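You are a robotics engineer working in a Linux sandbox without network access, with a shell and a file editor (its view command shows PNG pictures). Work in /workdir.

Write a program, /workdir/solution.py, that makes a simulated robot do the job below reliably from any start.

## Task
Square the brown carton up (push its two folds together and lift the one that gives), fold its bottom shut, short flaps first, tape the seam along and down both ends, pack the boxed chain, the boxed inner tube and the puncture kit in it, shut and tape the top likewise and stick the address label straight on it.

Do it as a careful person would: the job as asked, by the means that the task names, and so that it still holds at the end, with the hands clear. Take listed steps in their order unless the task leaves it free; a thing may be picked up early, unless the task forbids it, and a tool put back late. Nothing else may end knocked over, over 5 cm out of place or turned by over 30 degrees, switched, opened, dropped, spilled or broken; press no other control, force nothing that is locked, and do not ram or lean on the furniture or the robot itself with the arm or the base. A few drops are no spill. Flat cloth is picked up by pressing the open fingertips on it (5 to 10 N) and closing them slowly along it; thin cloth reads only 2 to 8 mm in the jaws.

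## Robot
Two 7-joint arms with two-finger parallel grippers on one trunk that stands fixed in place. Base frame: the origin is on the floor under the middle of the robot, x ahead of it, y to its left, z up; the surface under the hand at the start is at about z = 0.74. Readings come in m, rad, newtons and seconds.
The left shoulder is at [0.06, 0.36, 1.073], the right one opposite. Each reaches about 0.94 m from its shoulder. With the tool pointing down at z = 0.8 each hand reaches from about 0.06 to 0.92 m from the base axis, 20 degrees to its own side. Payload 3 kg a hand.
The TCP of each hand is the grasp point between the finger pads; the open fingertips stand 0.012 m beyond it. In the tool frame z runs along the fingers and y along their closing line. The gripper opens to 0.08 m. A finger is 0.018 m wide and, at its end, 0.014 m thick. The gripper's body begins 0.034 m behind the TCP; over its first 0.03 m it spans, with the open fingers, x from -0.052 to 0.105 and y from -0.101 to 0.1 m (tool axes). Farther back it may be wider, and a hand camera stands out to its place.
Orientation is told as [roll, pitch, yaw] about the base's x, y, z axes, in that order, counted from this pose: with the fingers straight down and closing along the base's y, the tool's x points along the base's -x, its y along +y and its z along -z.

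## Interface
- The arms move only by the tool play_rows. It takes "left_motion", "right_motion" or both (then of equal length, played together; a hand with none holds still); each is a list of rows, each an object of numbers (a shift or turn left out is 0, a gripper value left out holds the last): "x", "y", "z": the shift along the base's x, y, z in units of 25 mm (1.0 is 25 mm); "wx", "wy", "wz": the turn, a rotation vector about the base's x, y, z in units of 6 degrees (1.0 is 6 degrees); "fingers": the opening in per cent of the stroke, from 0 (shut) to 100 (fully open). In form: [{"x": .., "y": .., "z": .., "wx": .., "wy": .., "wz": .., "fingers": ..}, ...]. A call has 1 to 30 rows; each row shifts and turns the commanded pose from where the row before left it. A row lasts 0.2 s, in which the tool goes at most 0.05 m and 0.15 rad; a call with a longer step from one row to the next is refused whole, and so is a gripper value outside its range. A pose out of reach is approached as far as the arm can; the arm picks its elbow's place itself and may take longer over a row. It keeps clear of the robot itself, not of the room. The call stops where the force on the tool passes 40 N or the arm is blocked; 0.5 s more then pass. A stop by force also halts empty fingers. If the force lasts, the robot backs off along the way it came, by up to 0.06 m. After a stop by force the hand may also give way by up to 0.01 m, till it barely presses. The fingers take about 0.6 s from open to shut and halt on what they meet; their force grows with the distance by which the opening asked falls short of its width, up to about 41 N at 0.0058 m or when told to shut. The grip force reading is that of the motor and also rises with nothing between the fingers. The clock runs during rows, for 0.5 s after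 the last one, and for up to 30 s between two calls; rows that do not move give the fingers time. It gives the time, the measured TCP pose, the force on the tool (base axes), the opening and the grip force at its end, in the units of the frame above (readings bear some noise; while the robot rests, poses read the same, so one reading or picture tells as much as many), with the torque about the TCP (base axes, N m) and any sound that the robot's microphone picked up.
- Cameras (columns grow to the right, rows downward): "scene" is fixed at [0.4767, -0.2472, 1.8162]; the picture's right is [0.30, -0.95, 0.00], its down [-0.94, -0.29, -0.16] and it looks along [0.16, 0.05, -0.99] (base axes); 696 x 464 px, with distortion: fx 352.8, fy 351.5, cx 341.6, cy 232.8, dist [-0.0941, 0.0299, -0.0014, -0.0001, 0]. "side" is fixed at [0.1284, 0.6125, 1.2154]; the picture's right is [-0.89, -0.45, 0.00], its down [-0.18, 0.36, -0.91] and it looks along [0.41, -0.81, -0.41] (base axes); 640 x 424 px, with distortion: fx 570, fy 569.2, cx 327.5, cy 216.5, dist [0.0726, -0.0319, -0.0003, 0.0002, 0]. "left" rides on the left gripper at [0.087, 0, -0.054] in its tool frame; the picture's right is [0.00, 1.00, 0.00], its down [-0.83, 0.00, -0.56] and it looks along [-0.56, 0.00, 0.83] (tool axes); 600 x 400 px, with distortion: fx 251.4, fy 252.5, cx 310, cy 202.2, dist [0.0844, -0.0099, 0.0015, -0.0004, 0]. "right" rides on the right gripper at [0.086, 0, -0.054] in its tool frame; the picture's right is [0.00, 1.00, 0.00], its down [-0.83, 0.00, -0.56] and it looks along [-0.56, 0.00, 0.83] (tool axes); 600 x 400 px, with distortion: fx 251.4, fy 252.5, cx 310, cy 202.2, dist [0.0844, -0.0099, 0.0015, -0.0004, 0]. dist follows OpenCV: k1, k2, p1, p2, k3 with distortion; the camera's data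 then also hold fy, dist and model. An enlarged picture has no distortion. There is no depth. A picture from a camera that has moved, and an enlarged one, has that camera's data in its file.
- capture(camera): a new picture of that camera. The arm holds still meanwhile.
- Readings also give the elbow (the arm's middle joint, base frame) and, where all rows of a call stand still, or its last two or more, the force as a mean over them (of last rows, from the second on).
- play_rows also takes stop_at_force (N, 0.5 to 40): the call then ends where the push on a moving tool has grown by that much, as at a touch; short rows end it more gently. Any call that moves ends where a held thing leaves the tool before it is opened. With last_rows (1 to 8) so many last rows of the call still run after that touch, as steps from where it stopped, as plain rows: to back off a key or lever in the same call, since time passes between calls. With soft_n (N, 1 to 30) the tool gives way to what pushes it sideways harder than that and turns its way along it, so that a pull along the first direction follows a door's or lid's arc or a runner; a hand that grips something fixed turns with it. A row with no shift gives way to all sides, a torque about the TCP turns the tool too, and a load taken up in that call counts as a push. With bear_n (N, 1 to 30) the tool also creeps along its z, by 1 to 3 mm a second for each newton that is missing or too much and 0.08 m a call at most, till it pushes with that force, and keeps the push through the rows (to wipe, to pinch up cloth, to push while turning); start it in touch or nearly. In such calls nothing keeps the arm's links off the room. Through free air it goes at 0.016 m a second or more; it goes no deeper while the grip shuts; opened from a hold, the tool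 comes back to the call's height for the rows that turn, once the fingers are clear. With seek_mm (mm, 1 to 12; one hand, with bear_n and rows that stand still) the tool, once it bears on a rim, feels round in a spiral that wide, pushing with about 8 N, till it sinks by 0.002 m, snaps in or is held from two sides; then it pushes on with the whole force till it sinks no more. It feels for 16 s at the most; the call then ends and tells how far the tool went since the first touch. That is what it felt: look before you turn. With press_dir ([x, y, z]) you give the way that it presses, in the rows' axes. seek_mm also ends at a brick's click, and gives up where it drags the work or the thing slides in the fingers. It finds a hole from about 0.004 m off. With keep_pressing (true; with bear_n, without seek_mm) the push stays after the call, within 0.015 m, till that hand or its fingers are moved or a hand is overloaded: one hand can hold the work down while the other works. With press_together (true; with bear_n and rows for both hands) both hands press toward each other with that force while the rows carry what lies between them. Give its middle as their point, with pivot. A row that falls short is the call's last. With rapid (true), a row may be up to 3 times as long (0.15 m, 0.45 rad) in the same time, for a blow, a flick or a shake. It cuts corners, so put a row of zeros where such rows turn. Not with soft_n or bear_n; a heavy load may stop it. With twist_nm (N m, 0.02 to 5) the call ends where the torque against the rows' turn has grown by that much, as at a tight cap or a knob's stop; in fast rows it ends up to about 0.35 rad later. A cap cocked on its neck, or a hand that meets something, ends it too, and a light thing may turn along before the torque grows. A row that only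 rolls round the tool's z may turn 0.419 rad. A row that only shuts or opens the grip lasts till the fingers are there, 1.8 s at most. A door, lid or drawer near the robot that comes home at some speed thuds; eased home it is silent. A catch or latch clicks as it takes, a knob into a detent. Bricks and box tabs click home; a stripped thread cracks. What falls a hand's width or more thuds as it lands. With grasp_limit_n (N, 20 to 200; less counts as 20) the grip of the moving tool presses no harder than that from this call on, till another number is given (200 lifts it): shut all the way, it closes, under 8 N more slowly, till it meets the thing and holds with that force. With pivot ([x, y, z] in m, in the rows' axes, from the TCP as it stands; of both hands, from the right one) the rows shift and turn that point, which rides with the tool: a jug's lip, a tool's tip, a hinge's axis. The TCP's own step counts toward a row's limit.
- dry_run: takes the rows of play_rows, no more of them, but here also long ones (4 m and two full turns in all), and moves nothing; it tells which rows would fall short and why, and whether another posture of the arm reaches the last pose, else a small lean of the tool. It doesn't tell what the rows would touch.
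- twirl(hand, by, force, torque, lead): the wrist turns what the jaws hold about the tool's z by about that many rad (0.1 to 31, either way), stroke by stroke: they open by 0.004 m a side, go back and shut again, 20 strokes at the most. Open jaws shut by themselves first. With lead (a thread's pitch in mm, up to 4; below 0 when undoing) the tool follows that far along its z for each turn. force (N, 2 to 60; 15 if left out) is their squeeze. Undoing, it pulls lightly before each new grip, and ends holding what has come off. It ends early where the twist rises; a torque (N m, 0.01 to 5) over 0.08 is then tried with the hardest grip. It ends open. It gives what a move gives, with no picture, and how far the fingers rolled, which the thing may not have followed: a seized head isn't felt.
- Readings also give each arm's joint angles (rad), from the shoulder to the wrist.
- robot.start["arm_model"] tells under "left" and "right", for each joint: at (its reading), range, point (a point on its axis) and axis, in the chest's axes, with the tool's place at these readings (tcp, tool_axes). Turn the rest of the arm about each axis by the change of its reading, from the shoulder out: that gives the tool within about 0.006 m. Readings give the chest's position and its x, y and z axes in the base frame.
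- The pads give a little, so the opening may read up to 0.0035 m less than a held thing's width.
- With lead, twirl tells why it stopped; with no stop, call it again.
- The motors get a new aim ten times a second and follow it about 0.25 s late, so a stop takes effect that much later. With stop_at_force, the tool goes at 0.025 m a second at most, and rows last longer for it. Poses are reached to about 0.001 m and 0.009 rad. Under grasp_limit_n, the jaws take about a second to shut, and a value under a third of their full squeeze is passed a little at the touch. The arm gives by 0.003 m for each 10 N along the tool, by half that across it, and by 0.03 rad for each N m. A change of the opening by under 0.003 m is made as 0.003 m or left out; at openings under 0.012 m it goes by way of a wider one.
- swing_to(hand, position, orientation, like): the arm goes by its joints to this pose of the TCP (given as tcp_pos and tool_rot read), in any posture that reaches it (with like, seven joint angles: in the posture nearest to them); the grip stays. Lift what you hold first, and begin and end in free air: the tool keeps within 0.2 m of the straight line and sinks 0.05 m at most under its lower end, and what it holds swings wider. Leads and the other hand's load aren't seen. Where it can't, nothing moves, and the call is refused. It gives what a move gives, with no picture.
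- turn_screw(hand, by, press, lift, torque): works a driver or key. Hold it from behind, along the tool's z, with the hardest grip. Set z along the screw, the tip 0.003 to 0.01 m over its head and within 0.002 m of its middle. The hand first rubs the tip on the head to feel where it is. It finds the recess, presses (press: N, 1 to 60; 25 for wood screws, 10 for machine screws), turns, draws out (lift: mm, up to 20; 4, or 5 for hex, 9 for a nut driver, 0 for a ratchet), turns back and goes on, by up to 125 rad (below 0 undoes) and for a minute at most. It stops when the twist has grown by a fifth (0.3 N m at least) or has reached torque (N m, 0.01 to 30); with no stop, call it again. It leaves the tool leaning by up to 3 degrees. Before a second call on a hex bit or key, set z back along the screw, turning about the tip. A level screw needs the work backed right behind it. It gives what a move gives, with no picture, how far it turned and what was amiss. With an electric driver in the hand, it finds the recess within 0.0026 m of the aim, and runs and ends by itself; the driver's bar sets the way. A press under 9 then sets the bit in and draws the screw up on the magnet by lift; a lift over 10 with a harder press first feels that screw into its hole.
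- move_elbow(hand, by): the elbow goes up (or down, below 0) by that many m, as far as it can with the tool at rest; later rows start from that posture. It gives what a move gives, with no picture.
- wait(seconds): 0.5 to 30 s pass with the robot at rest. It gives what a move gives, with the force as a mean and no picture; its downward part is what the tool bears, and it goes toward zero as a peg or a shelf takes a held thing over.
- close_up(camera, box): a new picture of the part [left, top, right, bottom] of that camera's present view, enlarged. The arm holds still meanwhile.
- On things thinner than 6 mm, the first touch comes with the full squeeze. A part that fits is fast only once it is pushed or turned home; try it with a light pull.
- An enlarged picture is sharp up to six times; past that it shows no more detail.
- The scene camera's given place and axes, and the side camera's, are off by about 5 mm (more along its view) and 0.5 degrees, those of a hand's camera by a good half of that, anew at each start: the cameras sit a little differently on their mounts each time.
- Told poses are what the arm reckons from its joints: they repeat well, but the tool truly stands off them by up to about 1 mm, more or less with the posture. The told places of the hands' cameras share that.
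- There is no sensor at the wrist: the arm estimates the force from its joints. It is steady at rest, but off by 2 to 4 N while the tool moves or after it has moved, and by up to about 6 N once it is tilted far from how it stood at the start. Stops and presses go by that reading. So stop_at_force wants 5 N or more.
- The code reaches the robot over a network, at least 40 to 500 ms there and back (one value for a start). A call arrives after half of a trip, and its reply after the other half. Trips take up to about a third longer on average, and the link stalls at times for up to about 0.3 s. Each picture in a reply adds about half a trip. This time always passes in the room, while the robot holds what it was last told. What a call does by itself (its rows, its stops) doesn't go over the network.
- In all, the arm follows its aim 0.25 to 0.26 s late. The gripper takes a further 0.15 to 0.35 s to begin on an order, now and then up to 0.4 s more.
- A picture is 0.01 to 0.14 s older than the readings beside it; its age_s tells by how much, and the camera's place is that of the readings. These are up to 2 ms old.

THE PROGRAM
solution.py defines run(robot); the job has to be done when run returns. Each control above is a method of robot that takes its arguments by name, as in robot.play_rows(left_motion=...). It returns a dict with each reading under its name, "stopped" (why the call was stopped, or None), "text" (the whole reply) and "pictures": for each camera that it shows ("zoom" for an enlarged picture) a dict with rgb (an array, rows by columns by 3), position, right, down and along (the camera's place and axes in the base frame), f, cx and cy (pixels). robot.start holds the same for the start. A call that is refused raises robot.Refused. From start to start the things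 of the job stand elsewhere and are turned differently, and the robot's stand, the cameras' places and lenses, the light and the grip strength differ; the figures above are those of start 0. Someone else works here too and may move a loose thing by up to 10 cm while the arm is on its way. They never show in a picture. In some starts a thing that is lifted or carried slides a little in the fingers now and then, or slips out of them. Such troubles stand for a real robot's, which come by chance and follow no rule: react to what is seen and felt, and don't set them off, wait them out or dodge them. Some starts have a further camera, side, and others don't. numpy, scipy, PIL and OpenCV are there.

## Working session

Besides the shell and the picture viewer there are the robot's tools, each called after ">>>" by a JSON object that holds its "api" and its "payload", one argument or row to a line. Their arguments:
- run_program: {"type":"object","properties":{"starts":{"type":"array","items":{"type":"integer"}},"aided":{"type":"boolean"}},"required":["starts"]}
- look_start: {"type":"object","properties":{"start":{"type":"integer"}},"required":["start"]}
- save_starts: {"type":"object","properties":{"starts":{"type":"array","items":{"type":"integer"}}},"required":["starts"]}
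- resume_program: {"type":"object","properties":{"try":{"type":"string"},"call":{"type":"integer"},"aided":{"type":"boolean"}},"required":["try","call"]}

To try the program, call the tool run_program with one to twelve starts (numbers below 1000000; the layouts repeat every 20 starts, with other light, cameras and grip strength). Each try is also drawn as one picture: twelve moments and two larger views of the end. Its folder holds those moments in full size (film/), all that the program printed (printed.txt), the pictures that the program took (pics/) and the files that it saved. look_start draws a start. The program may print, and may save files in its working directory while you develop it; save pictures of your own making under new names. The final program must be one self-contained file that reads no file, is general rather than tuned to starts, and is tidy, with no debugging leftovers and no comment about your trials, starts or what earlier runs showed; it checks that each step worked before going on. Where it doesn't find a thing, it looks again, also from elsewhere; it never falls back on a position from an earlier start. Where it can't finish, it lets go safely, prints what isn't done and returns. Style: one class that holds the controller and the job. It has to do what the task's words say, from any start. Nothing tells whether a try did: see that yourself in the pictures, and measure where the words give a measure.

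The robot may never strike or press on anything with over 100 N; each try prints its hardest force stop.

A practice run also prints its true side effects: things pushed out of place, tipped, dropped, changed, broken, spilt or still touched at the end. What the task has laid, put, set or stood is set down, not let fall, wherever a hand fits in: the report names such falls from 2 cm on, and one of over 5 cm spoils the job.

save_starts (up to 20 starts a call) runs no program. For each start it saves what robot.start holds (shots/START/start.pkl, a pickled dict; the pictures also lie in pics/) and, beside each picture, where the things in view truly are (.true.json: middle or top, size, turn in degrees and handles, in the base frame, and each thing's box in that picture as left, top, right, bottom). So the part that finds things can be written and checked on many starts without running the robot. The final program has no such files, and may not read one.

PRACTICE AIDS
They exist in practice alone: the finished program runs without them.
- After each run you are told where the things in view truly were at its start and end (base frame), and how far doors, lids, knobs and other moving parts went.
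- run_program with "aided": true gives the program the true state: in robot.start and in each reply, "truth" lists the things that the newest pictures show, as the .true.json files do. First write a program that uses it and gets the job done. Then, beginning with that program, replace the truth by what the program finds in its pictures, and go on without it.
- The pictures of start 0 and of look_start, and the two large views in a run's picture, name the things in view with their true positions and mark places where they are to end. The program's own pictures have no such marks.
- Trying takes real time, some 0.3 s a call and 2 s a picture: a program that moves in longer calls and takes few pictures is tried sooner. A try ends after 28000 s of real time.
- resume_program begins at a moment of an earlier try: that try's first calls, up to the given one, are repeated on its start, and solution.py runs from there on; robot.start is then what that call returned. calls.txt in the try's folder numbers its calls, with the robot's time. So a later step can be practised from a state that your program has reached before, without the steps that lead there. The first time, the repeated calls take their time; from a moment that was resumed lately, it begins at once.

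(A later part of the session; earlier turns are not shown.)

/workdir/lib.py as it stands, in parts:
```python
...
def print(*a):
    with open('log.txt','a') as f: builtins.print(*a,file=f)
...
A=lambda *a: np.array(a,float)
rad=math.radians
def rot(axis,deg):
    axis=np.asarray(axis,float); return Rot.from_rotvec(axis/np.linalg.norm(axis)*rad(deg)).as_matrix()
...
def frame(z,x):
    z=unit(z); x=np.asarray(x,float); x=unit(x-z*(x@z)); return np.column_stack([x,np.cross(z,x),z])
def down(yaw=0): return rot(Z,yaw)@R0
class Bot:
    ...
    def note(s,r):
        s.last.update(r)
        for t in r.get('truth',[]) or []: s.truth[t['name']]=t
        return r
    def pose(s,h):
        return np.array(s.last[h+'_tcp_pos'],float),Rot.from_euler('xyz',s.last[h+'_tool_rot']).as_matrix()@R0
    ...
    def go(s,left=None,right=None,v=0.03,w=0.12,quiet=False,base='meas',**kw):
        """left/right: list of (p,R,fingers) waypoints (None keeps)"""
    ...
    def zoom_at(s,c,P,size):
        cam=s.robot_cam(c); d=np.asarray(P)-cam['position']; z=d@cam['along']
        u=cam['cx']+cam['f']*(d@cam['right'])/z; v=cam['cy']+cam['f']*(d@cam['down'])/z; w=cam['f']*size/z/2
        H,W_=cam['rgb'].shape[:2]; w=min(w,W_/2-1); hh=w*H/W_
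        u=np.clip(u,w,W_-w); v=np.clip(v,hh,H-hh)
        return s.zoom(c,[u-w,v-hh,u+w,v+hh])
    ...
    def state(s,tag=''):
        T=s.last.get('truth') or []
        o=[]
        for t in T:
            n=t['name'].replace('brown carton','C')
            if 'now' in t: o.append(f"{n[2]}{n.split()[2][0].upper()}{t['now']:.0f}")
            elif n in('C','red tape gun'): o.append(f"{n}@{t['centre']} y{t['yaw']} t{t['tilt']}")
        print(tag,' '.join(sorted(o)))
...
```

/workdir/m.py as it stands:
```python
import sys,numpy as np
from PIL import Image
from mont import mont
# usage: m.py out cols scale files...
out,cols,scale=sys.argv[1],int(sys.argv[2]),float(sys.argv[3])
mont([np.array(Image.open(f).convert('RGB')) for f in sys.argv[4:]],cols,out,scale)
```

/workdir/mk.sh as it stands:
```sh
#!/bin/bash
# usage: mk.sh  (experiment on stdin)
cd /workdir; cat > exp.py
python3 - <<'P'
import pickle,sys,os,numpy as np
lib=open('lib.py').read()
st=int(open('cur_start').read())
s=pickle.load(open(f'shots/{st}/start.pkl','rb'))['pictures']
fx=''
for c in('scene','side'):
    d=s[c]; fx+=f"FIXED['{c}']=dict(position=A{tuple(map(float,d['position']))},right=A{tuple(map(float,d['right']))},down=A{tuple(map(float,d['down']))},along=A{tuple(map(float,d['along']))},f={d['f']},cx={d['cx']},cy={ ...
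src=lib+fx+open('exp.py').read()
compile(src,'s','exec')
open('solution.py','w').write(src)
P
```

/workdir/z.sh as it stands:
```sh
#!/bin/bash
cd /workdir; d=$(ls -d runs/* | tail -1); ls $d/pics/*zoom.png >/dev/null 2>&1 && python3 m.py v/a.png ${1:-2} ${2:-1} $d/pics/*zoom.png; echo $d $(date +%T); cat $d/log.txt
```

View /workdir/v/a.png

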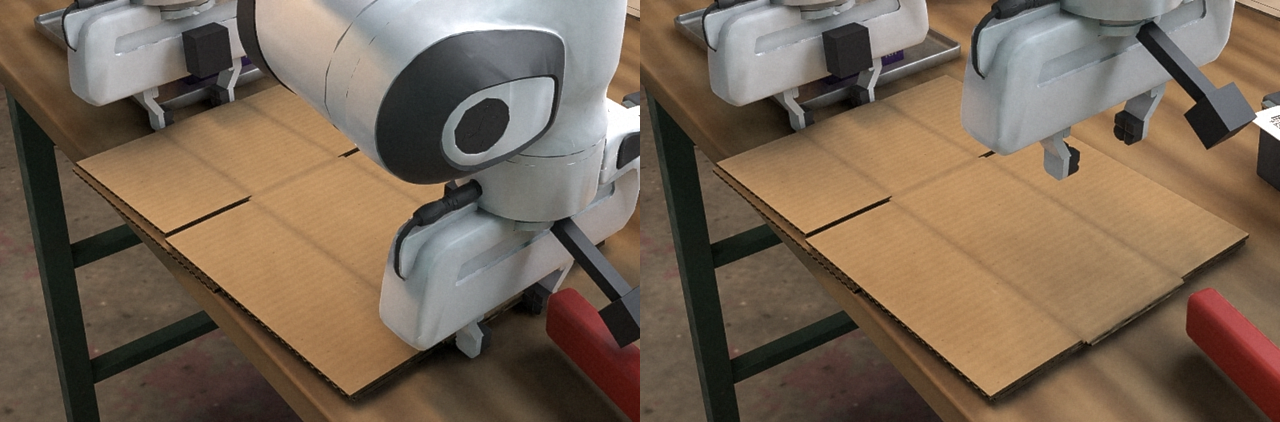

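```bash
cd /workdir; cat runs/009_start14/calls.txt | tr '\n' ';'; ./mk.sh <<'E'
def run(robot):
    b=Bot(robot); b.state()
    yaw=-85; u=rot(Z,yaw)@X; v=np.cross(Z,u)
    P0,R=b.pose('right'); H=P0-u*.15
    b.go(right=(P0-u*.004,),v=.002); b.state()
    for a in (2,4,6,10,20,35,50):
        b.go(right=(H+(u*math.cos(rad(a))+Z*math.sin(rad(a)))*.15-u*0.004,),v=.005); b.state(a)
    b.zoom_at('side',H,0.5)
    b.go(right=(b.pose('right')[0]+u*.06,),v=.01); b.state('rel')
    b.note(robot.wait(seconds=3)); b.state('3s')
E
```

```text
1 3.4 s play_rows;2 3.7 s capture;3 7.6 s play_rows;4 9.8 s play_rows;5 10.9 s play_rows;6 14.5 s play_rows;7 15.9 s play_rows;8 19.8 s play_rows;9 21.9 s play_rows;10 23.1 s play_rows;11 25.7 s play_rows;12 26.0 s close_up;13 27.1 s play_rows;14 28.1 s play_rows;15 29.4 s play_rows;16 30.7 s play_rows;17 32.5 s play_rows;18 34.1 s play_rows;19 34.4 s close_up;20 36.5 s play_rows;21 40.4 s wait;
```

>>> {"api": "resume_program", "payload": {
  "try": "009_start14",
  "call": 11,
  "aided": true
}}

```text
start 14: the program ran to its end; ended at 45 s after 11 calls; force stops 1, the hardest at 41 N; side effects: none; picture: runs/010_start14/film.png
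truly, at the start (base frame, m): brown carton middle [0.569, -0.099, 0.742], turned -86.0 degrees; boxed chain middle [0.553, 0.209, 0.757], turned 4.0 degrees; brown carton inside top [0.53, -0.102, 0.819], turned -86.0 degrees; boxed inner tube middle [0.547, 0.289, 0.766], turned 4.0 degrees; puncture kit middle [0.56, 0.129, 0.756], turned 4.0 degrees; address label middle [0.744, -0.305, 0.815], turned -98.0 degrees; brown carton back wall middle [0.579, -0.249, 0.751], turned to 178.0 degrees (shut 90.0, open 0.0); brown carton back top flap middle [0.663, -0.244, 0.751], turned to 0.0 degrees (shut 90.0, open 0.0); brown carton right wall middle [0.581, -0.284, 0.744], turned to 2.0 degrees (shut 90.0, open 0.0); brown carton right top flap middle [0.661, -0.279, 0.744], turned to 0.0 degrees (shut 90.0, open 0.0); brown carton back bottom flap middle [0.495, -0.254, 0.751], turned to 0.0 degrees (shut 90.0, open 0.0); order tray middle [0.553, 0.209, 0.747], turned -86.0 degrees; brown carton right bottom flap middle [0.501, -0.289, 0.744], turned to -0.0 degrees (shut 90.0, open 0.0); label feeder middle [0.769, -0.309, 0.777], turned -98.0 degrees; brown carton front top flap middle [0.653, -0.094, 0.742], turned to 0.0 degrees (shut 90.0, open 0.0); brown carton left wall middle [0.567, -0.064, 0.749], turned to 2.0 degrees (shut 90.0, open 0.0)
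truly, at the end (base frame, m): brown carton middle [0.508, -0.054, 0.742], turned -85.0 degrees; boxed chain middle [0.554, 0.211, 0.757], turned 4.0 degrees; brown carton inside top [0.468, -0.058, 0.819], turned -85.0 degrees; boxed inner tube middle [0.548, 0.29, 0.766], turned 4.0 degrees; puncture kit middle [0.559, 0.131, 0.756], turned 4.0 degrees; address label middle [0.744, -0.305, 0.815], turned -98.0 degrees; brown carton left wall middle [0.505, -0.019, 0.748], turned to 2.0 degrees (shut 90.0, open 0.0); brown carton left top flap middle [0.584, -0.012, 0.748], turned to 0.1 degrees (shut 90.0, open 0.0); brown carton left bottom flap middle [0.425, -0.026, 0.748], turned to 0.1 degrees (shut 90.0, open 0.0); brown carton front top flap middle [0.591, -0.047, 0.742], turned to -0.0 degrees (shut 90.0, open 0.0); brown carton front bottom flap middle [0.424, -0.062, 0.742], turned to -0.0 degrees (shut 90.0, open 0.0); order tray middle [0.554, 0.211, 0.747], turned -86.0 degrees; brown carton right wall middle [0.524, -0.239, 0.744], turned to 2.0 degrees (shut 90.0, open 0.0); brown carton right top flap middle [0.604, -0.232, 0.744], turned to 0.0 degrees (shut 90.0, open 0.0); brown carton back wall middle [0.521, -0.204, 0.751], turned to 178.0 degrees (shut 90.0, open 0.0); brown carton right bottom flap middle [0.444, -0.246, 0.744], turned to 0.0 degrees (shut 90.0, open 0.0)
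truly, parts that move: brown carton back wall turns from 90 (shut) to 0 (open) degrees: 178 at the start, 178 to 178 on the way, 178 at the end; brown carton back top flap turns from 90 (shut) to 0 (open) degrees: 0 at the start, 0 to 0 on the way, 0 at the end; brown carton right wall turns from 90 (shut) to 0 (open) degrees: 2 at the start, 2 to 2 on the way, 2 at the end; brown carton right top flap turns from 90 (shut) to 0 (open) degrees: 0 at the start, -0.3 to 0 on the way, 0 at the end; brown carton back bottom flap turns from 90 (shut) to 0 (open) degrees: 0 at the start, 0 to 0 on the way, 0 at the end; brown carton right bottom flap turns from 90 (shut) to 0 (open) degrees: -0 at the start, -0.3 to -0 on the way, 0 at the end; brown carton front top flap turns from 90 (shut) to 0 (open) degrees: 0 at the start, -0.1 to 0.1 on the way, -0 at the end; brown carton left wall turns from 90 (shut) to 0 (open) degrees: 2 at the start, 2 to 2 on the way, 2 at the end
```

```bash
cd /workdir; ./z.sh | tail -22
```

```text
runs/010_start14 06:24:48
 C@[0.508, -0.063, 0.742] y-85.0 t0 bB0 bT0 bW178 fT0 lB0 lT0 lW2 rB-0 rT0 rW2
t27 r p[ 0.5317 -0.3295  0.7546] err[-0.6 -2.6 -0.2] 0.2d F[-0.1, -5.8, 1.0] gap0.0479 q[-0.14  0.48  0.18  2.44  0.01  0.24 -1.66]
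 C@[0.507, -0.062, 0.742] y-85.0 t0 bB0 bT0 bW178 fT0 lB0 lT0 lW2 rB-0 rT0 rW2
t28 r p[ 0.5319 -0.3281  0.7594] err[-0.3 -1.3 -0.6] 0.2d F[-1.7, -9.4, 0.1] gap0.0479 q[-0.14  0.47  0.18  2.44  0.01  0.25 -1.65]
2 C@[0.508, -0.061, 0.743] y-85.0 t1 bB0 bT0 bW178 fT0 lB0 lT0 lW2 rB-0 rT0 rW2
t29 r p[ 0.5327 -0.3268  0.7648] err[ 0.5 -0.2 -0.5] 0.1d F[-1.9, -11.0, 0.0] gap0.0479 q[-0.14  0.45  0.18  2.44  0.02  0.26 -1.65]
4 C@[0.508, -0.06, 0.745] y-85.0 t2 bT0 bW178 fB0 fT0 lB0 lT0 lW2 rB-0 rT0 rW2
t30 r p[ 0.5327 -0.3264  0.7712] err[ 0.5 -0.3  0.7] 0.1d F[-0.8, -10.2, 1.1] gap0.0479 q[-0.15  0.43  0.18  2.45  0.02  0.28 -1.65]
6 C@[0.508, -0.059, 0.747] y-85.0 t3 bT0 bW178 fB0 fT0 lB0 lT0 lW2 rB-0 rT0 rW2
t32 r p[ 0.5323 -0.3252  0.7808] err[ 0.2 -0.6 -0. ] 0.1d F[0.2, -12.3, 1.2] gap0.0479 q[-0.15  0.4   0.19  2.46  0.02  0.3  -1.65]
10 C@[0.508, -0.059, 0.749] y-85.0 t4 bT0 bW178 fB0 fT0 lB0 lT0 lW2 rB-0 rT0 rW2
t34 r p[ 0.5319 -0.3203  0.8075] err[ 0.4 -2.4  1.4] 0.2d F[2.6, -18.7, 0.8] gap0.0479 q[-0.16  0.33  0.21  2.47  0.03  0.36 -1.64]
20 C@[0.507, -0.056, 0.757] y-85.0 t8 bT0 bW178 fB0 fT0 lB0 lT0 lW2 rB-0 rT0 rW2
STOP stopped in row 8 (right hand): the force on the tool passed its limit at 41
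t36 r p[ 0.5314 -0.3088  0.8395] err[ 1.5 -8.9 -1.3] 0.4d F[0.1, 1.9, 1.4] gap0.0479 q[-0.15  0.24  0.23  2.48  0.04  0.44 -1.62]
35 C@[0.508, -0.054, 0.746] y-85.0 t1 bW178 fB-0 fT-0 lB0 lT0 lW2 rB-0 rT-0 rW2
t39 r p[ 0.5278 -0.2742  0.8703] err[ 0.2 -0.7  0.6] 0.2d F[-1.3, -1.0, 0.4] gap0.0479 q[-0.11  0.16  0.27  2.48  0.07  0.51 -1.56]
50 C@[0.508, -0.054, 0.742] y-85.0 t0 bW178 fB-0 fT-0 lB0 lT0 lW2 rB0 rT0 rW2
t41 r p[ 0.5325 -0.334   0.8702] err[-0.5 -0.  -0.1] 0.1d F[-1.6, 1.0, -1.7] gap0.0479 q[-0.19  0.15  0.23  2.48  0.08  0.52 -1.69]
rel C@[0.508, -0.054, 0.742] y-85.0 t0 bW178 fB-0 fT-0 lB0 lT0 lW2 rB0 rT0 rW2
3s C@[0.508, -0.054, 0.742] y-85.0 t0 bW178 fB-0 fT-0 lB0 lT0 lW2 rB0 rT0 rW2
```

```bash
cd /workdir; cat >> lib.py <<'E'
def lookpose(cam,along,up):
    R=frame(along,up)@rot(Y,34.1); return np.asarray(cam)-R@A(.087,0,-.054),R
E
./mk.sh <<'E'
def run(robot):
    b=Bot(robot); b.state()
    yaw=-85; u=rot(Z,yaw)@X; v=np.cross(Z,u)
    t=b.truth['brown carton']; c=np.array(t['centre']); c[2]=.74
    L=c-u*.11; Rf=c+u*.26
    pl=b.pose('left')[0]; pr=b.pose('right')[0]
    b.zoom_at('left',L+Z*.004,.11)
    b.zoom_at('right',Rf+Z*.004,.11)
    b.go(right=(pr+u*.015,),left=(pl-u*.005,),v=.005)
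    b.go(right=(pr+u*.015+Z*.2,),left=(pl+Z*.2,))
    b.zoom_at('side',Rf+Z*.004,.15)
    b.zoom_at('side',L+Z*.004,.15)
    # look along the tube from the robot's side, off the table edge
    for h,P in(('left',L+u*.02),('right',Rf-u*.02)):
        R=rot(Y,-30)@down(0)
        p=P-v*.12+Z*.045-v*.03
        b.go(**{h:(p+Z*.15,R)})
        b.go(**{h:(p,R)})
        b.zoom_at(h,P-v*.1+Z*.004,.1)
        b.go(**{h:(p+Z*.25,R)})
E
```

```text
(no output)
```

>>> {"api": "resume_program", "payload": {
  "try": "009_start14",
  "call": 11,
  "aided": true
}}

```text
start 14: the program ran to its end; ended at 51 s after 14 calls; force stops 0; side effects: none; picture: runs/011_start14/film.png
truly, at the start (base frame, m): brown carton middle [0.569, -0.099, 0.742], turned -86.0 degrees; boxed chain middle [0.553, 0.209, 0.757], turned 4.0 degrees; brown carton inside top [0.53, -0.102, 0.819], turned -86.0 degrees; boxed inner tube middle [0.547, 0.289, 0.766], turned 4.0 degrees; puncture kit middle [0.56, 0.129, 0.756], turned 4.0 degrees; address label middle [0.744, -0.305, 0.815], turned -98.0 degrees; brown carton back wall middle [0.579, -0.249, 0.751], turned to 178.0 degrees (shut 90.0, open 0.0); brown carton back top flap middle [0.663, -0.244, 0.751], turned to 0.0 degrees (shut 90.0, open 0.0); brown carton right wall middle [0.581, -0.284, 0.744], turned to 2.0 degrees (shut 90.0, open 0.0); brown carton right top flap middle [0.661, -0.279, 0.744], turned to 0.0 degrees (shut 90.0, open 0.0); brown carton back bottom flap middle [0.495, -0.254, 0.751], turned to 0.0 degrees (shut 90.0, open 0.0); order tray middle [0.553, 0.209, 0.747], turned -86.0 degrees; brown carton right bottom flap middle [0.501, -0.289, 0.744], turned to -0.0 degrees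 (shut 90.0, open 0.0); label feeder middle [0.769, -0.309, 0.777], turned -98.0 degrees; brown carton front top flap middle [0.653, -0.094, 0.742], turned to 0.0 degrees (shut 90.0, open 0.0); brown carton left wall middle [0.567, -0.064, 0.749], turned to 2.0 degrees (shut 90.0, open 0.0)
truly, at the end (base frame, m): brown carton middle [0.508, -0.064, 0.742], turned -85.0 degrees; boxed chain middle [0.553, 0.209, 0.757], turned 4.0 degrees; brown carton inside top [0.468, -0.067, 0.818], turned -85.0 degrees; boxed inner tube middle [0.547, 0.289, 0.766], turned 4.0 degrees; puncture kit middle [0.56, 0.129, 0.756], turned 4.0 degrees; address label middle [0.744, -0.305, 0.815], turned -98.0 degrees; brown carton left bottom flap middle [0.425, -0.035, 0.748], turned to 0.0 degrees (shut 90.0, open 0.0); brown carton right bottom flap middle [0.444, -0.255, 0.744], turned to -0.0 degrees (shut 90.0, open 0.0); brown carton back bottom flap middle [0.437, -0.22, 0.751], turned to 0.0 degrees (shut 90.0, open 0.0); brown carton front bottom flap middle [0.424, -0.071, 0.742], turned to 0.1 degrees (shut 90.0, open 0.0); brown carton left wall middle [0.505, -0.029, 0.748], turned to 2.0 degrees (shut 90.0, open 0.0); brown carton right wall middle [0.524, -0.248, 0.744], turned to 2.0 degrees (shut 90.0, open 0.0); brown carton back wall middle [0.521, -0.213, 0.751], turned to 178.0 degrees (shut 90.0, open 0.0); brown carton left top flap middle [0.584, -0.022, 0.748], turned to 0.0 degrees (shut 90.0, open 0.0); brown carton back top flap middle [0.604, -0.206, 0.751], turned to 0.0 degrees (shut 90.0, open 0.0); red tape gun middle [0.544, -0.515, 0.769], turned -98.0 degrees
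truly, parts that move: brown carton back wall turns from 90 (shut) to 0 (open) degrees: 178 at the start, 178 to 178 on the way, 178 at the end; brown carton back top flap turns from 90 (shut) to 0 (open) degrees: 0 at the start, 0 to 0 on the way, 0 at the end; brown carton right wall turns from 90 (shut) to 0 (open) degrees: 2 at the start, 2 to 2 on the way, 2 at the end; brown carton right top flap turns from 90 (shut) to 0 (open) degrees: 0 at the start, 0 to 0 on the way, 0 at the end; brown carton back bottom flap turns from 90 (shut) to 0 (open) degrees: 0 at the start, 0 to 0 on the way, 0 at the end; brown carton right bottom flap turns from 90 (shut) to 0 (open) degrees: -0 at the start, -0 to -0 on the way, -0 at the end; brown carton front top flap turns from 90 (shut) to 0 (open) degrees: 0 at the start, 0 to 0.1 on the way, 0.1 at the end; brown carton left wall turns from 90 (shut) to 0 (open) degrees: 2 at the start, 2 to 2 on the way, 2 at the end
```

```bash
cd /workdir; ./z.sh | tail -3
```

```text
t45 r p[ 0.3935 -0.318   0.9356] err[14.  -2.8  0.6] 8.1d F[-3.0, 1.1, 2.2] gap0.0479 q[-0.52 -0.71  1.08  3.03  1.57  0.38 -1.04]
t47 r p[ 0.38   -0.3146  0.7856] err[0.5 0.6 0.6] 0.4d F[-1.8, 1.2, 0.3] gap0.0479 q[-1.27 -0.83  2.04  2.84  2.6   0.54 -1.57]
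t51 r p[ 0.3791 -0.3156  1.0346] err[-0.4 -0.4 -0.4] 0.4d F[-2.0, 1.0, 0.2] gap0.0479 q[ 0.64 -0.5  -0.21  2.66  2.54 -0.57 -2.27]
```

View /workdir/v/a.png

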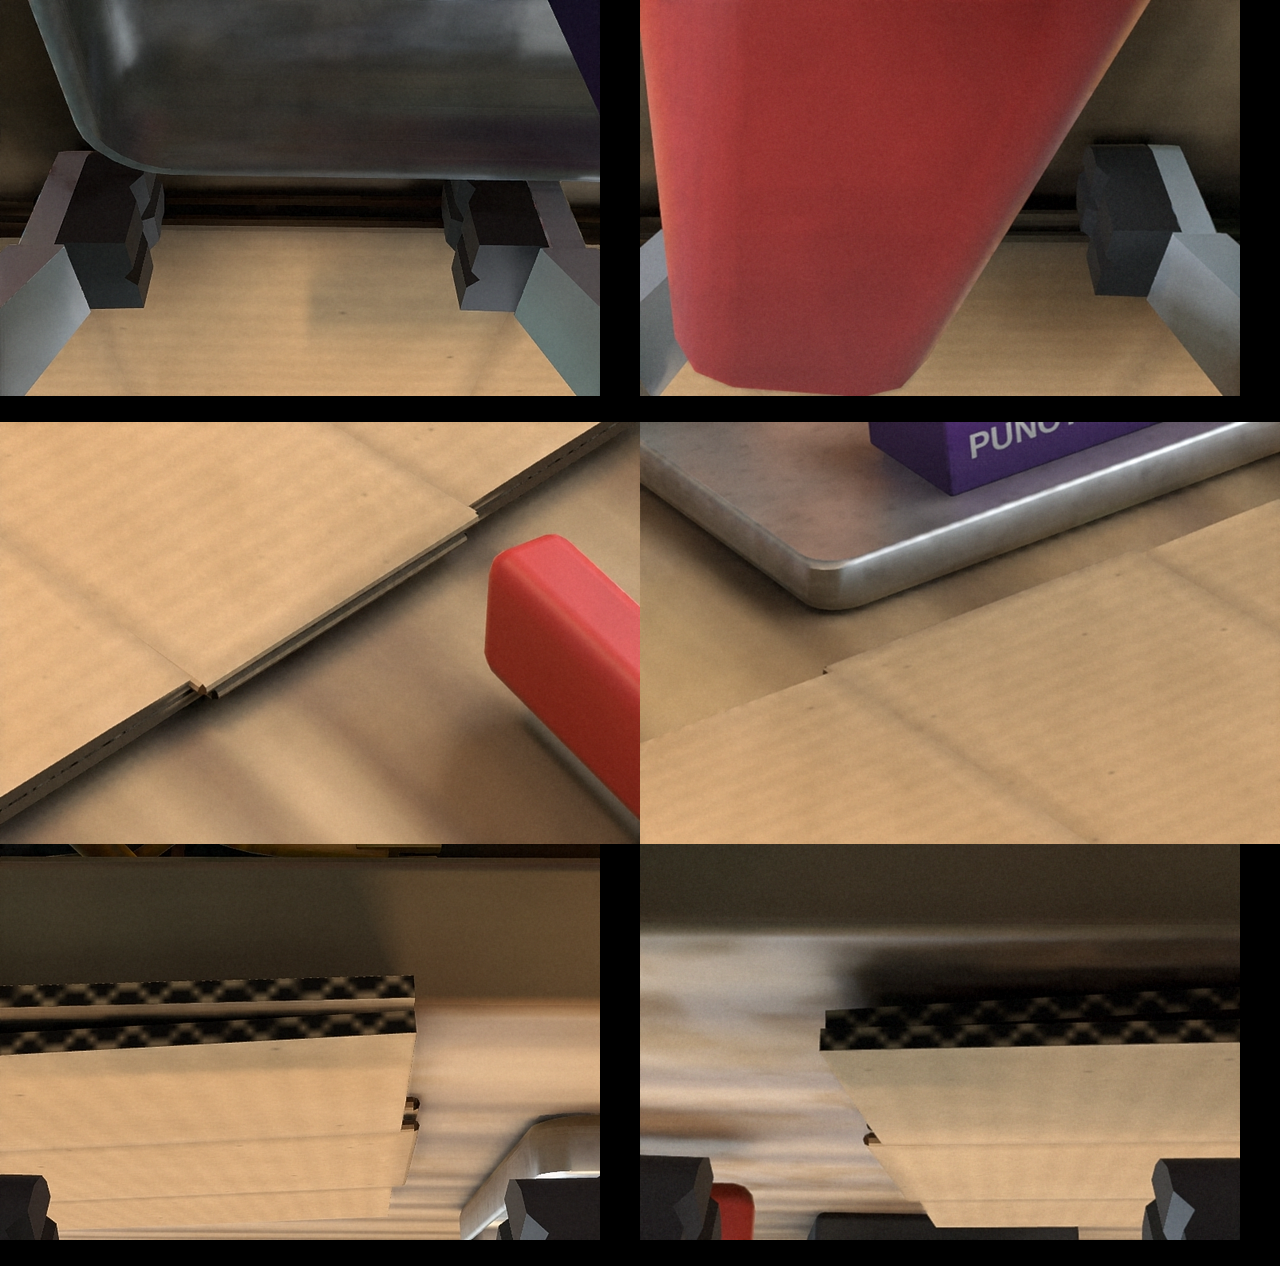

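```bash
cd /workdir; ./mk.sh <<'E'
def run(robot):
    b=Bot(robot); b.state()
    yaw=-85; u=rot(Z,yaw)@X; v=np.cross(Z,u)
    RL=rot(v,-8)@down(yaw); RR=rot(v,8)@down(yaw+180)
    tipL=lambda P,R=RL:(P-R@A(-.009,0,.012),R)
    tipR=lambda P,R=RR:(P-R@A(-.009,0,.012),R)
    b.go(right=(b.pose('right')[0]+u*.02,),v=.005,quiet=True)
    b.go(left=(b.pose('left')[0]+u*.01,),v=.005,quiet=True)
    for zl,zr in((.0045,.0095),(.006,.011),(.003,.008)):
        t=b.truth['brown carton']; c=np.array(t['centre']); c[2]=.74
        L=c-u*.11; Rf=c+u*.26
        b.go(left=tipL(L-u*.006+Z*zl),right=tipR(Rf+u*.008+Z*zr),v=.005,quiet=True)
        b.go(left=tipL(L+u*.001+Z*zl),v=.005)
        b.go(right=tipR(Rf-u*.015+Z*zr),v=.002,stop_at_force=8,quiet=True); b.state((zl,zr))
        P0=b.pose('right')[0]; PL=b.pose('left')[0]
        for d,h in((.003,0),(.004,.005),(.006,.012),(.008,.015),(.010,.018),(.012,.02),(.014,.022)):
            r=b.go(right=(P0-u*d+Z*h,),left=(PL,),v=.005,quiet=True); b.state(f"{d} {r['right_force']} {r['left_force']} {np.round((b.pose('right')[0]-b.pose('left')[0])@u,4)}")
            if b.truth['brown carton left wall']['now']>4 or r['stopped']: break
        if b.truth['brown carton left wall']['now']>4: break
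        b.go(right=(P0-u*.003,),v=.005,quiet=True)
    b.zoom_at('side',c+u*.07,0.5)
E
```

```text
(no output)
```

>>> {"api": "resume_program", "payload": {
  "try": "009_start14",
  "call": 11,
  "aided": true
}}

```text
start 14: the program ran to its end; ended at 38 s after 9 calls; force stops 0; side effects: parcel is still touched; parcel back is still touched; parcel left is still touched; picture: runs/012_start14/film.png
truly, at the start (base frame, m): brown carton middle [0.569, -0.099, 0.742], turned -86.0 degrees; boxed chain middle [0.553, 0.209, 0.757], turned 4.0 degrees; brown carton inside top [0.53, -0.102, 0.819], turned -86.0 degrees; boxed inner tube middle [0.547, 0.289, 0.766], turned 4.0 degrees; puncture kit middle [0.56, 0.129, 0.756], turned 4.0 degrees; address label middle [0.744, -0.305, 0.815], turned -98.0 degrees; brown carton back wall middle [0.579, -0.249, 0.751], turned to 178.0 degrees (shut 90.0, open 0.0); brown carton back top flap middle [0.663, -0.244, 0.751], turned to 0.0 degrees (shut 90.0, open 0.0); brown carton right wall middle [0.581, -0.284, 0.744], turned to 2.0 degrees (shut 90.0, open 0.0); brown carton right top flap middle [0.661, -0.279, 0.744], turned to 0.0 degrees (shut 90.0, open 0.0); brown carton back bottom flap middle [0.495, -0.254, 0.751], turned to 0.0 degrees (shut 90.0, open 0.0); order tray middle [0.553, 0.209, 0.747], turned -86.0 degrees; brown carton right bottom flap middle [0.501, -0.289, 0.744], turned to -0.0 degrees (shut 90.0, open 0.0); label feeder middle [0.769, -0.309, 0.777], turned -98.0 degrees; brown carton front top flap middle [0.653, -0.094, 0.742], turned to 0.0 degrees (shut 90.0, open 0.0); brown carton left wall middle [0.567, -0.064, 0.749], turned to 2.0 degrees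 (shut 90.0, open 0.0)
truly, at the end (base frame, m): brown carton middle [0.509, -0.069, 0.742], turned -85.0 degrees; boxed chain middle [0.553, 0.209, 0.757], turned 4.0 degrees; brown carton inside top [0.469, -0.072, 0.818], turned -85.0 degrees; boxed inner tube middle [0.547, 0.289, 0.766], turned 4.0 degrees; puncture kit middle [0.56, 0.129, 0.756], turned 4.0 degrees; address label middle [0.744, -0.305, 0.815], turned -98.0 degrees; brown carton left wall middle [0.506, -0.033, 0.754], turned to 6.8 degrees (shut 90.0, open 0.0); brown carton right wall middle [0.525, -0.253, 0.751], turned to 6.8 degrees (shut 90.0, open 0.0); brown carton left top flap middle [0.585, -0.026, 0.754], turned to 0.0 degrees (shut 90.0, open 0.0); brown carton left bottom flap middle [0.426, -0.04, 0.754], turned to 0.0 degrees (shut 90.0, open 0.0); brown carton right top flap middle [0.604, -0.246, 0.751], turned to 0.0 degrees (shut 90.0, open 0.0); brown carton right bottom flap middle [0.445, -0.26, 0.751], turned to -0.0 degrees (shut 90.0, open 0.0); brown carton back wall middle [0.522, -0.217, 0.763], turned to 173.2 degrees (shut 90.0, open 0.0); brown carton back top flap middle [0.605, -0.21, 0.763], turned to 0.0 degrees (shut 90.0, open 0.0); brown carton front top flap middle [0.592, -0.062, 0.742], turned to 0.0 degrees (shut 90.0, open 0.0); brown carton front bottom flap middle [0.425, -0.076, 0.742], turned to 0.1 degrees (shut 90.0, open 0.0)
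truly, parts that move: brown carton back wall turns from 90 (shut) to 0 (open) degrees: 178 at the start, 173.2 to 178 on the way, 173.2 at the end; brown carton back top flap turns from 90 (shut) to 0 (open) degrees: 0 at the start, 0 to 0 on the way, 0 at the end; brown carton right wall turns from 90 (shut) to 0 (open) degrees: 2 at the start, 2 to 6.8 on the way, 6.8 at the end; brown carton right top flap turns from 90 (shut) to 0 (open) degrees: 0 at the start, 0 to 0 on the way, 0 at the end; brown carton back bottom flap turns from 90 (shut) to 0 (open) degrees: 0 at the start, 0 to 0 on the way, 0 at the end; brown carton right bottom flap turns from 90 (shut) to 0 (open) degrees: -0 at the start, -0 to -0 on the way, -0 at the end; brown carton front top flap turns from 90 (shut) to 0 (open) degrees: 0 at the start, 0 to 0.1 on the way, 0 at the end; brown carton left wall turns from 90 (shut) to 0 (open) degrees: 2 at the start, 2 to 6.8 on the way, 6.8 at the end
```

```bash
cd /workdir; ./z.sh | cut -c1-170
```

```text
runs/012_start14 06:27:27
 C@[0.508, -0.063, 0.742] y-85.0 t0 bB0 bT0 bW178 fT0 lB0 lT0 lW2 rB-0 rT0 rW2
t31 l p[0.4989 0.0453 0.755 ] err[ 0.3  0.2 -0.1] 0.1d F[-0.9, 0.8, -1.5] gap0.0479 q[ 0.44  0.58  0.16  2.26  0.09  0.22 -1.  ]
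STOP stopped in row 10 (right hand): the force on the tool changed by as much as
t34 r p[ 0.5329 -0.3398  0.7609] err[  1.6 -11.2   0.8] 0.2d F[0.4, -0.4, 0.1] gap0.0479 q[-0.27  0.47  0.27  2.44  0.06  0.26 -1.75]
(0.0045, 0.0095) C@[0.508, -0.071, 0.742] y-85.0 t0 bT0 bW178 fB0 fT0 lB0 lT0 lW2 rB-0 rT0 rW2
0.003 [-0.5, -4.0, 0.2] [-1.8, 4.3, -0.7] 0.3895 C@[0.508, -0.07, 0.742] y-85.0 t0 bT0 bW178 fB0 fT0 lB0 lT0 lW2 rB-0 rT0 rW2
0.004 [-1.2, -10.0, -0.3] [-1.6, 8.7, -0.1] 0.3892 C@[0.508, -0.07, 0.743] y-85.0 t1 bT0 bW178 fB0 fT0 lB0 lT0 lW2 rB-0 rT0 rW2
0.006 [-1.2, -15.6, -0.9] [-2.8, 14.3, 1.0] 0.3882 C@[0.509, -0.069, 0.742] y-85.0 t0 bT0 bW173 fB0 fT0 lB0 lT0 lW7 rB-0 rT0 rW7
```

```bash
cd /workdir
./mk.sh <<'E'
def run(robot):
    b=Bot(robot); b.state()
    yaw=-85; u=rot(Z,yaw)@X; v=np.cross(Z,u)
    P0,R=b.pose('right'); e=lambda a:(u*math.cos(rad(a))+Z*math.sin(rad(a)))*.15
    H=P0-e(6.8)+u*.002-Z*.002
    def arc(a0,a1): 
        n=max(1,int(abs(a1-a0)/5)); return [(H+e(a)-Z*.012*min(1,a/30),) for a in np.linspace(a0,a1,n+1)[1:]]
    a0=7
    for a in (12,20,30):
        r=b.go(right=arc(a0,a),v=.015,quiet=True); b.state(f"{a} {r['right_force']} {r['left_force']}"); a0=a
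    P=b.pose('right')[0]
    b.go(right=arc(30,12),v=.015,quiet=True); b.state('rel')
    b.note(robot.wait(seconds=3)); b.state('3s')
    r=b.go(right=arc(12,55),v=.015,quiet=True); b.state(f"55 {r['right_force']} {r['left_force']}")
    b.zoom_at('side',H,0.5)
    b.go(right=arc(55,15),v=.015,quiet=True); b.state('rel')
    b.note(robot.wait(seconds=3)); b.state('3s')
    b.zoom_at('side',H,0.5)
E
```

```text
(no output)
```

>>> {"api": "resume_program", "payload": {
  "try": "012_start14",
  "call": 20,
  "aided": true
}}

```text
start 14: the program ran to its end; ended at 55 s after 10 calls; force stops 1, the hardest at 45 N; side effects: parcel right is still touched; parcel back is still touched; parcel left is still touched; picture: runs/013_start14/film.png
truly, at the start (base frame, m): brown carton middle [0.569, -0.099, 0.742], turned -86.0 degrees; boxed chain middle [0.553, 0.209, 0.757], turned 4.0 degrees; brown carton inside top [0.53, -0.102, 0.819], turned -86.0 degrees; boxed inner tube middle [0.547, 0.289, 0.766], turned 4.0 degrees; puncture kit middle [0.56, 0.129, 0.756], turned 4.0 degrees; address label middle [0.744, -0.305, 0.815], turned -98.0 degrees; brown carton back wall middle [0.579, -0.249, 0.751], turned to 178.0 degrees (shut 90.0, open 0.0); brown carton back top flap middle [0.663, -0.244, 0.751], turned to 0.0 degrees (shut 90.0, open 0.0); brown carton right wall middle [0.581, -0.284, 0.744], turned to 2.0 degrees (shut 90.0, open 0.0); brown carton right top flap middle [0.661, -0.279, 0.744], turned to 0.0 degrees (shut 90.0, open 0.0); brown carton back bottom flap middle [0.495, -0.254, 0.751], turned to 0.0 degrees (shut 90.0, open 0.0); order tray middle [0.553, 0.209, 0.747], turned -86.0 degrees; brown carton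 right bottom flap middle [0.501, -0.289, 0.744], turned to -0.0 degrees (shut 90.0, open 0.0); label feeder middle [0.769, -0.309, 0.777], turned -98.0 degrees; brown carton front top flap middle [0.653, -0.094, 0.742], turned to 0.0 degrees (shut 90.0, open 0.0); brown carton left wall middle [0.567, -0.064, 0.749], turned to 2.0 degrees (shut 90.0, open 0.0)
truly, at the end (base frame, m): brown carton middle [0.509, -0.067, 0.742], turned -84.0 degrees; boxed chain middle [0.553, 0.209, 0.757], turned 4.0 degrees; brown carton inside top [0.47, -0.071, 0.818], turned -84.0 degrees; boxed inner tube middle [0.547, 0.289, 0.766], turned 4.0 degrees; puncture kit middle [0.56, 0.129, 0.756], turned 4.0 degrees; address label middle [0.744, -0.305, 0.815], turned -98.0 degrees; brown carton left wall middle [0.503, -0.007, 0.8], turned to 47.4 degrees (shut 90.0, open 0.0); brown carton right wall middle [0.525, -0.229, 0.798], turned to 47.4 degrees (shut 90.0, open 0.0); brown carton left top flap middle [0.583, 0.001, 0.8], turned to 0.0 degrees (shut 90.0, open 0.0); brown carton left bottom flap middle [0.424, -0.015, 0.8], turned to 0.0 degrees (shut 90.0, open 0.0); brown carton right top flap middle [0.604, -0.221, 0.797], turned to -0.0 degrees (shut 90.0, open 0.0); brown carton back wall middle [0.519, -0.168, 0.856], turned to 132.6 degrees (shut 90.0, open 0.0); brown carton right bottom flap middle [0.445, -0.236, 0.797], turned to -0.0 degrees (shut 90.0, open 0.0); brown carton back top flap middle [0.602, -0.16, 0.856], turned to 0.0 degrees (shut 90.0, open 0.0); brown carton back bottom flap middle [0.435, -0.176, 0.856], turned to 0.0 degrees (shut 90.0, open 0.0); brown carton front top flap middle [0.593, -0.059, 0.742], turned to 0.2 degrees (shut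 90.0, open 0.0)
truly, parts that move: brown carton back wall turns from 90 (shut) to 0 (open) degrees: 178 at the start, 127.4 to 178 on the way, 132.6 at the end; brown carton back top flap turns from 90 (shut) to 0 (open) degrees: 0 at the start, 0 to 0 on the way, 0 at the end; brown carton right wall turns from 90 (shut) to 0 (open) degrees: 2 at the start, 2 to 52.7 on the way, 47.4 at the end; brown carton right top flap turns from 90 (shut) to 0 (open) degrees: 0 at the start, 0 to 0 on the way, -0 at the end; brown carton back bottom flap turns from 90 (shut) to 0 (open) degrees: 0 at the start, 0 to 0 on the way, 0 at the end; brown carton right bottom flap turns from 90 (shut) to 0 (open) degrees: -0 at the start, -0 to -0 on the way, -0 at the end; brown carton front top flap turns from 90 (shut) to 0 (open) degrees: 0 at the start, 0 to 0.2 on the way, 0.2 at the end; brown carton left wall turns from 90 (shut) to 0 (open) degrees: 2 at the start, 2 to 52.7 on the way, 47.4 at the end
```

```bash
cd /workdir; ./z.sh | cut -c1-170; wc -l runs/012_start14/calls.txt
```

```text
runs/013_start14 06:29:06
 C@[0.509, -0.069, 0.742] y-85.0 t0 bT0 bW173 fB0 fT0 lB0 lT0 lW7 rB-0 rT0 rW7
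12 [-0.2, -13.2, -0.9] [-2.3, 14.3, 0.7] C@[0.509, -0.069, 0.742] y-85.0 t0 bT0 bW171 fB0 fT0 lB0 lT0 lW9 rB-0 rT0 rW9
20 [-1.4, -14.0, 2.3] [-2.4, 14.7, 0.7] C@[0.509, -0.069, 0.742] y-85.0 t0 bB0 bT0 bW164 fT0 lB0 lT0 lW16 rB-0 rT0 rW16
30 [-0.4, -20.9, 7.3] [-2.4, 17.8, 1.0] C@[0.509, -0.068, 0.742] y-85.0 t0 bB0 bT0 bW154 fT0 lB0 lT0 lW26 rB-0 rT0 rW26
rel C@[0.509, -0.068, 0.742] y-85.0 t0 bB0 bT0 bW171 fT0 lB0 lT0 lW9 rB-0 rT-0 rW9
3s C@[0.509, -0.068, 0.742] y-85.0 t0 bB0 bT0 bW171 fT0 lB0 lT0 lW9 rB-0 rT-0 rW9
t48 r p[ 0.5292 -0.2771  0.873 ] err[ 1.4 -1.4  8.3] 0.2d F[-5.8, -21.6, 24.3] gap0.0482 q[-0.25  0.16  0.39  2.48  0.15  0.51 -1.65]
55 [-5.8, -21.6, 24.3] [-2.6, 20.6, 0.0] C@[0.509, -0.068, 0.742] y-85.0 t0 bB0 bT0 bW127 fT0 lB0 lT0 lW53 rB-0 rT-0 rW53
STOP stopped in row 3 (right hand): the force on the tool passed its limit at 45
t50 r p[ 0.5312 -0.288   0.8643] err[-1.7 46.4 77.6] 0.2d F[0.1, -3.8, 3.1] gap0.0479 q[-0.26  0.18  0.38  2.48  0.14  0.49 -1.67]
rel C@[0.509, -0.067, 0.742] y-85.0 t0 bB0 bT0 bW133 fT0 lB0 lT0 lW47 rB-0 rT-0 rW47
3s C@[0.509, -0.067, 0.742] y-84.0 t0 bB0 bT0 bW133 fT0 lB0 lT0 lW47 rB-0 rT-0 rW47
20 runs/012_start14/calls.txt
```

View /workdir/v/a.png

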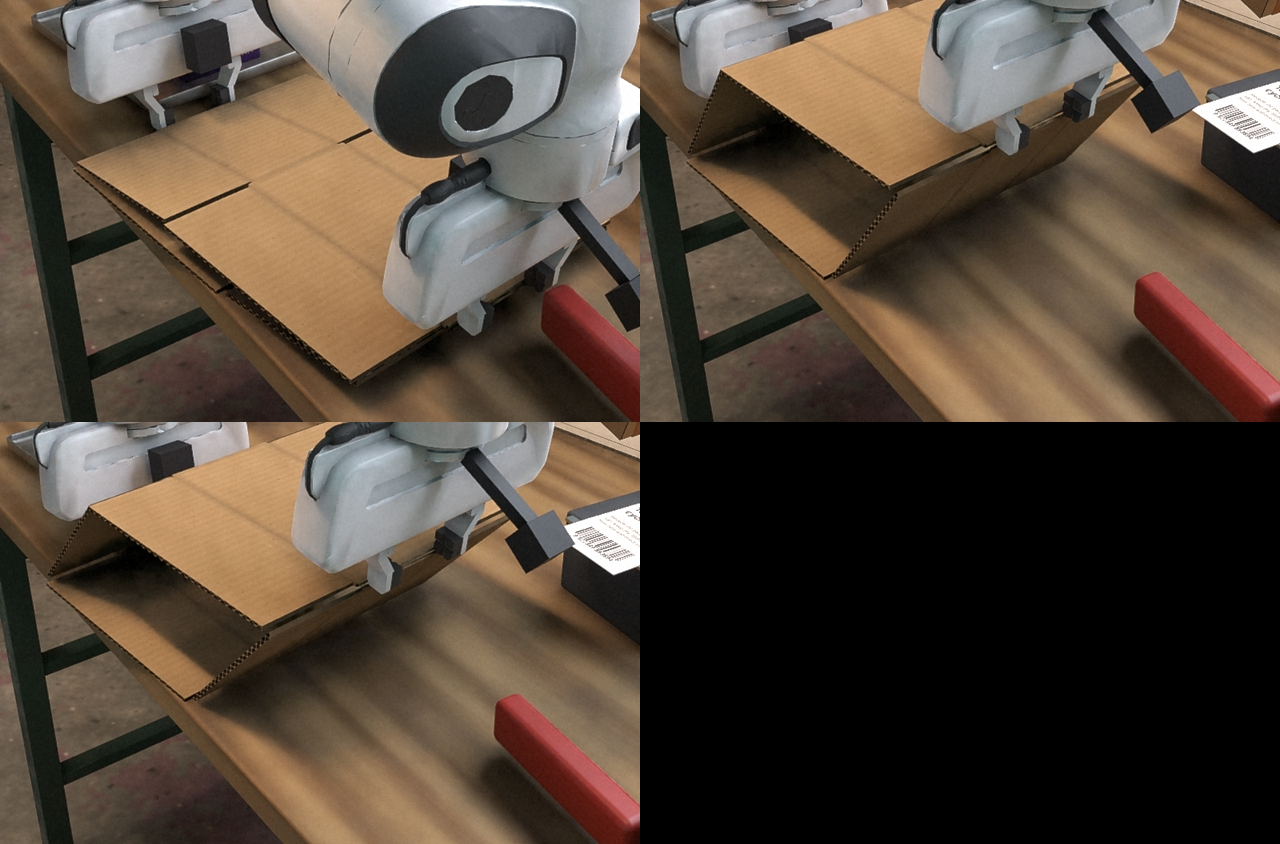

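```bash
cd /workdir; ./mk.sh <<'E'
def run(robot):
    b=Bot(robot); b.state()
    yaw=-84.5; u=rot(Z,yaw)@X; v=np.cross(Z,u)
    P0,R=b.pose('right')
    for k in range(1,5):
        r=b.go(right=(P0+u*.012*k-Z*.004*k,),v=.006,quiet=True); b.state(f"{k} {r['right_force']}")
    b.note(robot.wait(seconds=3)); b.state('3s')
    b.note(robot.wait(seconds=10)); b.state('10s')
    b.go(right=(b.pose('right')[0]+Z*.15,),quiet=True)
    b.zoom_at('side',P0-u*.15,0.5)
    t=b.truth['brown carton back top flap']; print(t)
    H=np.array(t['pivot'])
    Rr=rot(u,0)@down(yaw+180-90)
    b.go(right=(H+v*.055+Z*.05,down(yaw+180),0),quiet=True)
    b.go(right=(H+v*.055+Z*.05,down(yaw+270),0))
    for a in (15,30,60):
        P=H+(v*math.cos(rad(a))-Z*math.sin(rad(a)))*.05+Z*.014+v*.009*(a>20)
        r=b.go(right=(P,),v=.01,quiet=True); b.state(f"{a} {r['right_force']}")
        b.go(right=(H+v*.07+Z*.04,),v=.02,quiet=True); b.state('rel')
    b.note(robot.wait(seconds=5)); b.state('5s')
    b.zoom_at('side',P0-u*.15,0.5)
E
```

```text
(no output)
```

>>> {"api": "resume_program", "payload": {
  "try": "013_start14",
  "call": 30,
  "aided": true
}}

```text
start 14: the program ran to its end; ended at 100 s after 18 calls; force stops 1, the hardest at 45 N; side effects: none; picture: runs/014_start14/film.png
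truly, at the start (base frame, m): brown carton middle [0.569, -0.099, 0.742], turned -86.0 degrees; boxed chain middle [0.553, 0.209, 0.757], turned 4.0 degrees; brown carton inside top [0.53, -0.102, 0.819], turned -86.0 degrees; boxed inner tube middle [0.547, 0.289, 0.766], turned 4.0 degrees; puncture kit middle [0.56, 0.129, 0.756], turned 4.0 degrees; address label middle [0.744, -0.305, 0.815], turned -98.0 degrees; brown carton back wall middle [0.579, -0.249, 0.751], turned to 178.0 degrees (shut 90.0, open 0.0); brown carton back top flap middle [0.663, -0.244, 0.751], turned to 0.0 degrees (shut 90.0, open 0.0); brown carton right wall middle [0.581, -0.284, 0.744], turned to 2.0 degrees (shut 90.0, open 0.0); brown carton right top flap middle [0.661, -0.279, 0.744], turned to 0.0 degrees (shut 90.0, open 0.0); brown carton back bottom flap middle [0.495, -0.254, 0.751], turned to 0.0 degrees (shut 90.0, open 0.0); order tray middle [0.553, 0.209, 0.747], turned -86.0 degrees; brown carton right bottom flap middle [0.501, -0.289, 0.744], turned to -0.0 degrees (shut 90.0, open 0.0); label feeder middle [0.769, -0.309, 0.777], turned -98.0 degrees; brown carton front top flap middle [0.653, -0.094, 0.742], turned to 0.0 degrees (shut 90.0, open 0.0); brown carton left wall middle [0.567, -0.064, 0.749], turned to 2.0 degrees (shut 90.0, open 0.0)
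truly, at the end (base frame, m): brown carton middle [0.506, -0.067, 0.742], turned -85.0 degrees; boxed chain middle [0.553, 0.209, 0.757], turned 4.0 degrees; brown carton inside top [0.466, -0.07, 0.818], turned -85.0 degrees; boxed inner tube middle [0.547, 0.289, 0.766], turned 4.0 degrees; puncture kit middle [0.56, 0.129, 0.756], turned 4.0 degrees; address label middle [0.744, -0.305, 0.815], turned -98.0 degrees; brown carton back top flap middle [0.602, -0.209, 0.754], turned to 0.4 degrees (shut 90.0, open 0.0); brown carton right top flap middle [0.601, -0.244, 0.746], turned to -0.0 degrees (shut 90.0, open 0.0); brown carton left wall middle [0.503, -0.032, 0.75], turned to 3.3 degrees (shut 90.0, open 0.0); brown carton left top flap middle [0.583, -0.025, 0.75], turned to 0.0 degrees (shut 90.0, open 0.0); brown carton left bottom flap middle [0.423, -0.039, 0.75], turned to 0.0 degrees (shut 90.0, open 0.0); brown carton back wall middle [0.519, -0.216, 0.754], turned to 176.7 degrees (shut 90.0, open 0.0); brown carton right wall middle [0.522, -0.252, 0.746], turned to 3.3 degrees (shut 90.0, open 0.0); brown carton front top flap middle [0.589, -0.06, 0.742], turned to 0.1 degrees (shut 90.0, open 0.0); brown carton front bottom flap middle [0.422, -0.074, 0.742], turned to 0.1 degrees (shut 90.0, open 0.0); order tray middle [0.553, 0.209, 0.747], turned -86.0 degrees
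truly, parts that move: brown carton back wall turns from 90 (shut) to 0 (open) degrees: 178 at the start, 127.4 to 178 on the way, 176.7 at the end; brown carton back top flap turns from 90 (shut) to 0 (open) degrees: 0 at the start, 0 to 0.5 on the way, 0.4 at the end; brown carton right wall turns from 90 (shut) to 0 (open) degrees: 2 at the start, 2 to 52.7 on the way, 3.3 at the end; brown carton right top flap turns from 90 (shut) to 0 (open) degrees: 0 at the start, 0 to 0 on the way, -0 at the end; brown carton back bottom flap turns from 90 (shut) to 0 (open) degrees: 0 at the start, 0 to 0 on the way, 0 at the end; brown carton right bottom flap turns from 90 (shut) to 0 (open) degrees: -0 at the start, -0 to -0 on the way, -0 at the end; brown carton front top flap turns from 90 (shut) to 0 (open) degrees: 0 at the start, 0 to 0.2 on the way, 0.1 at the end; brown carton left wall turns from 90 (shut) to 0 (open) degrees: 2 at the start, 2 to 52.7 on the way, 3.3 at the end
```

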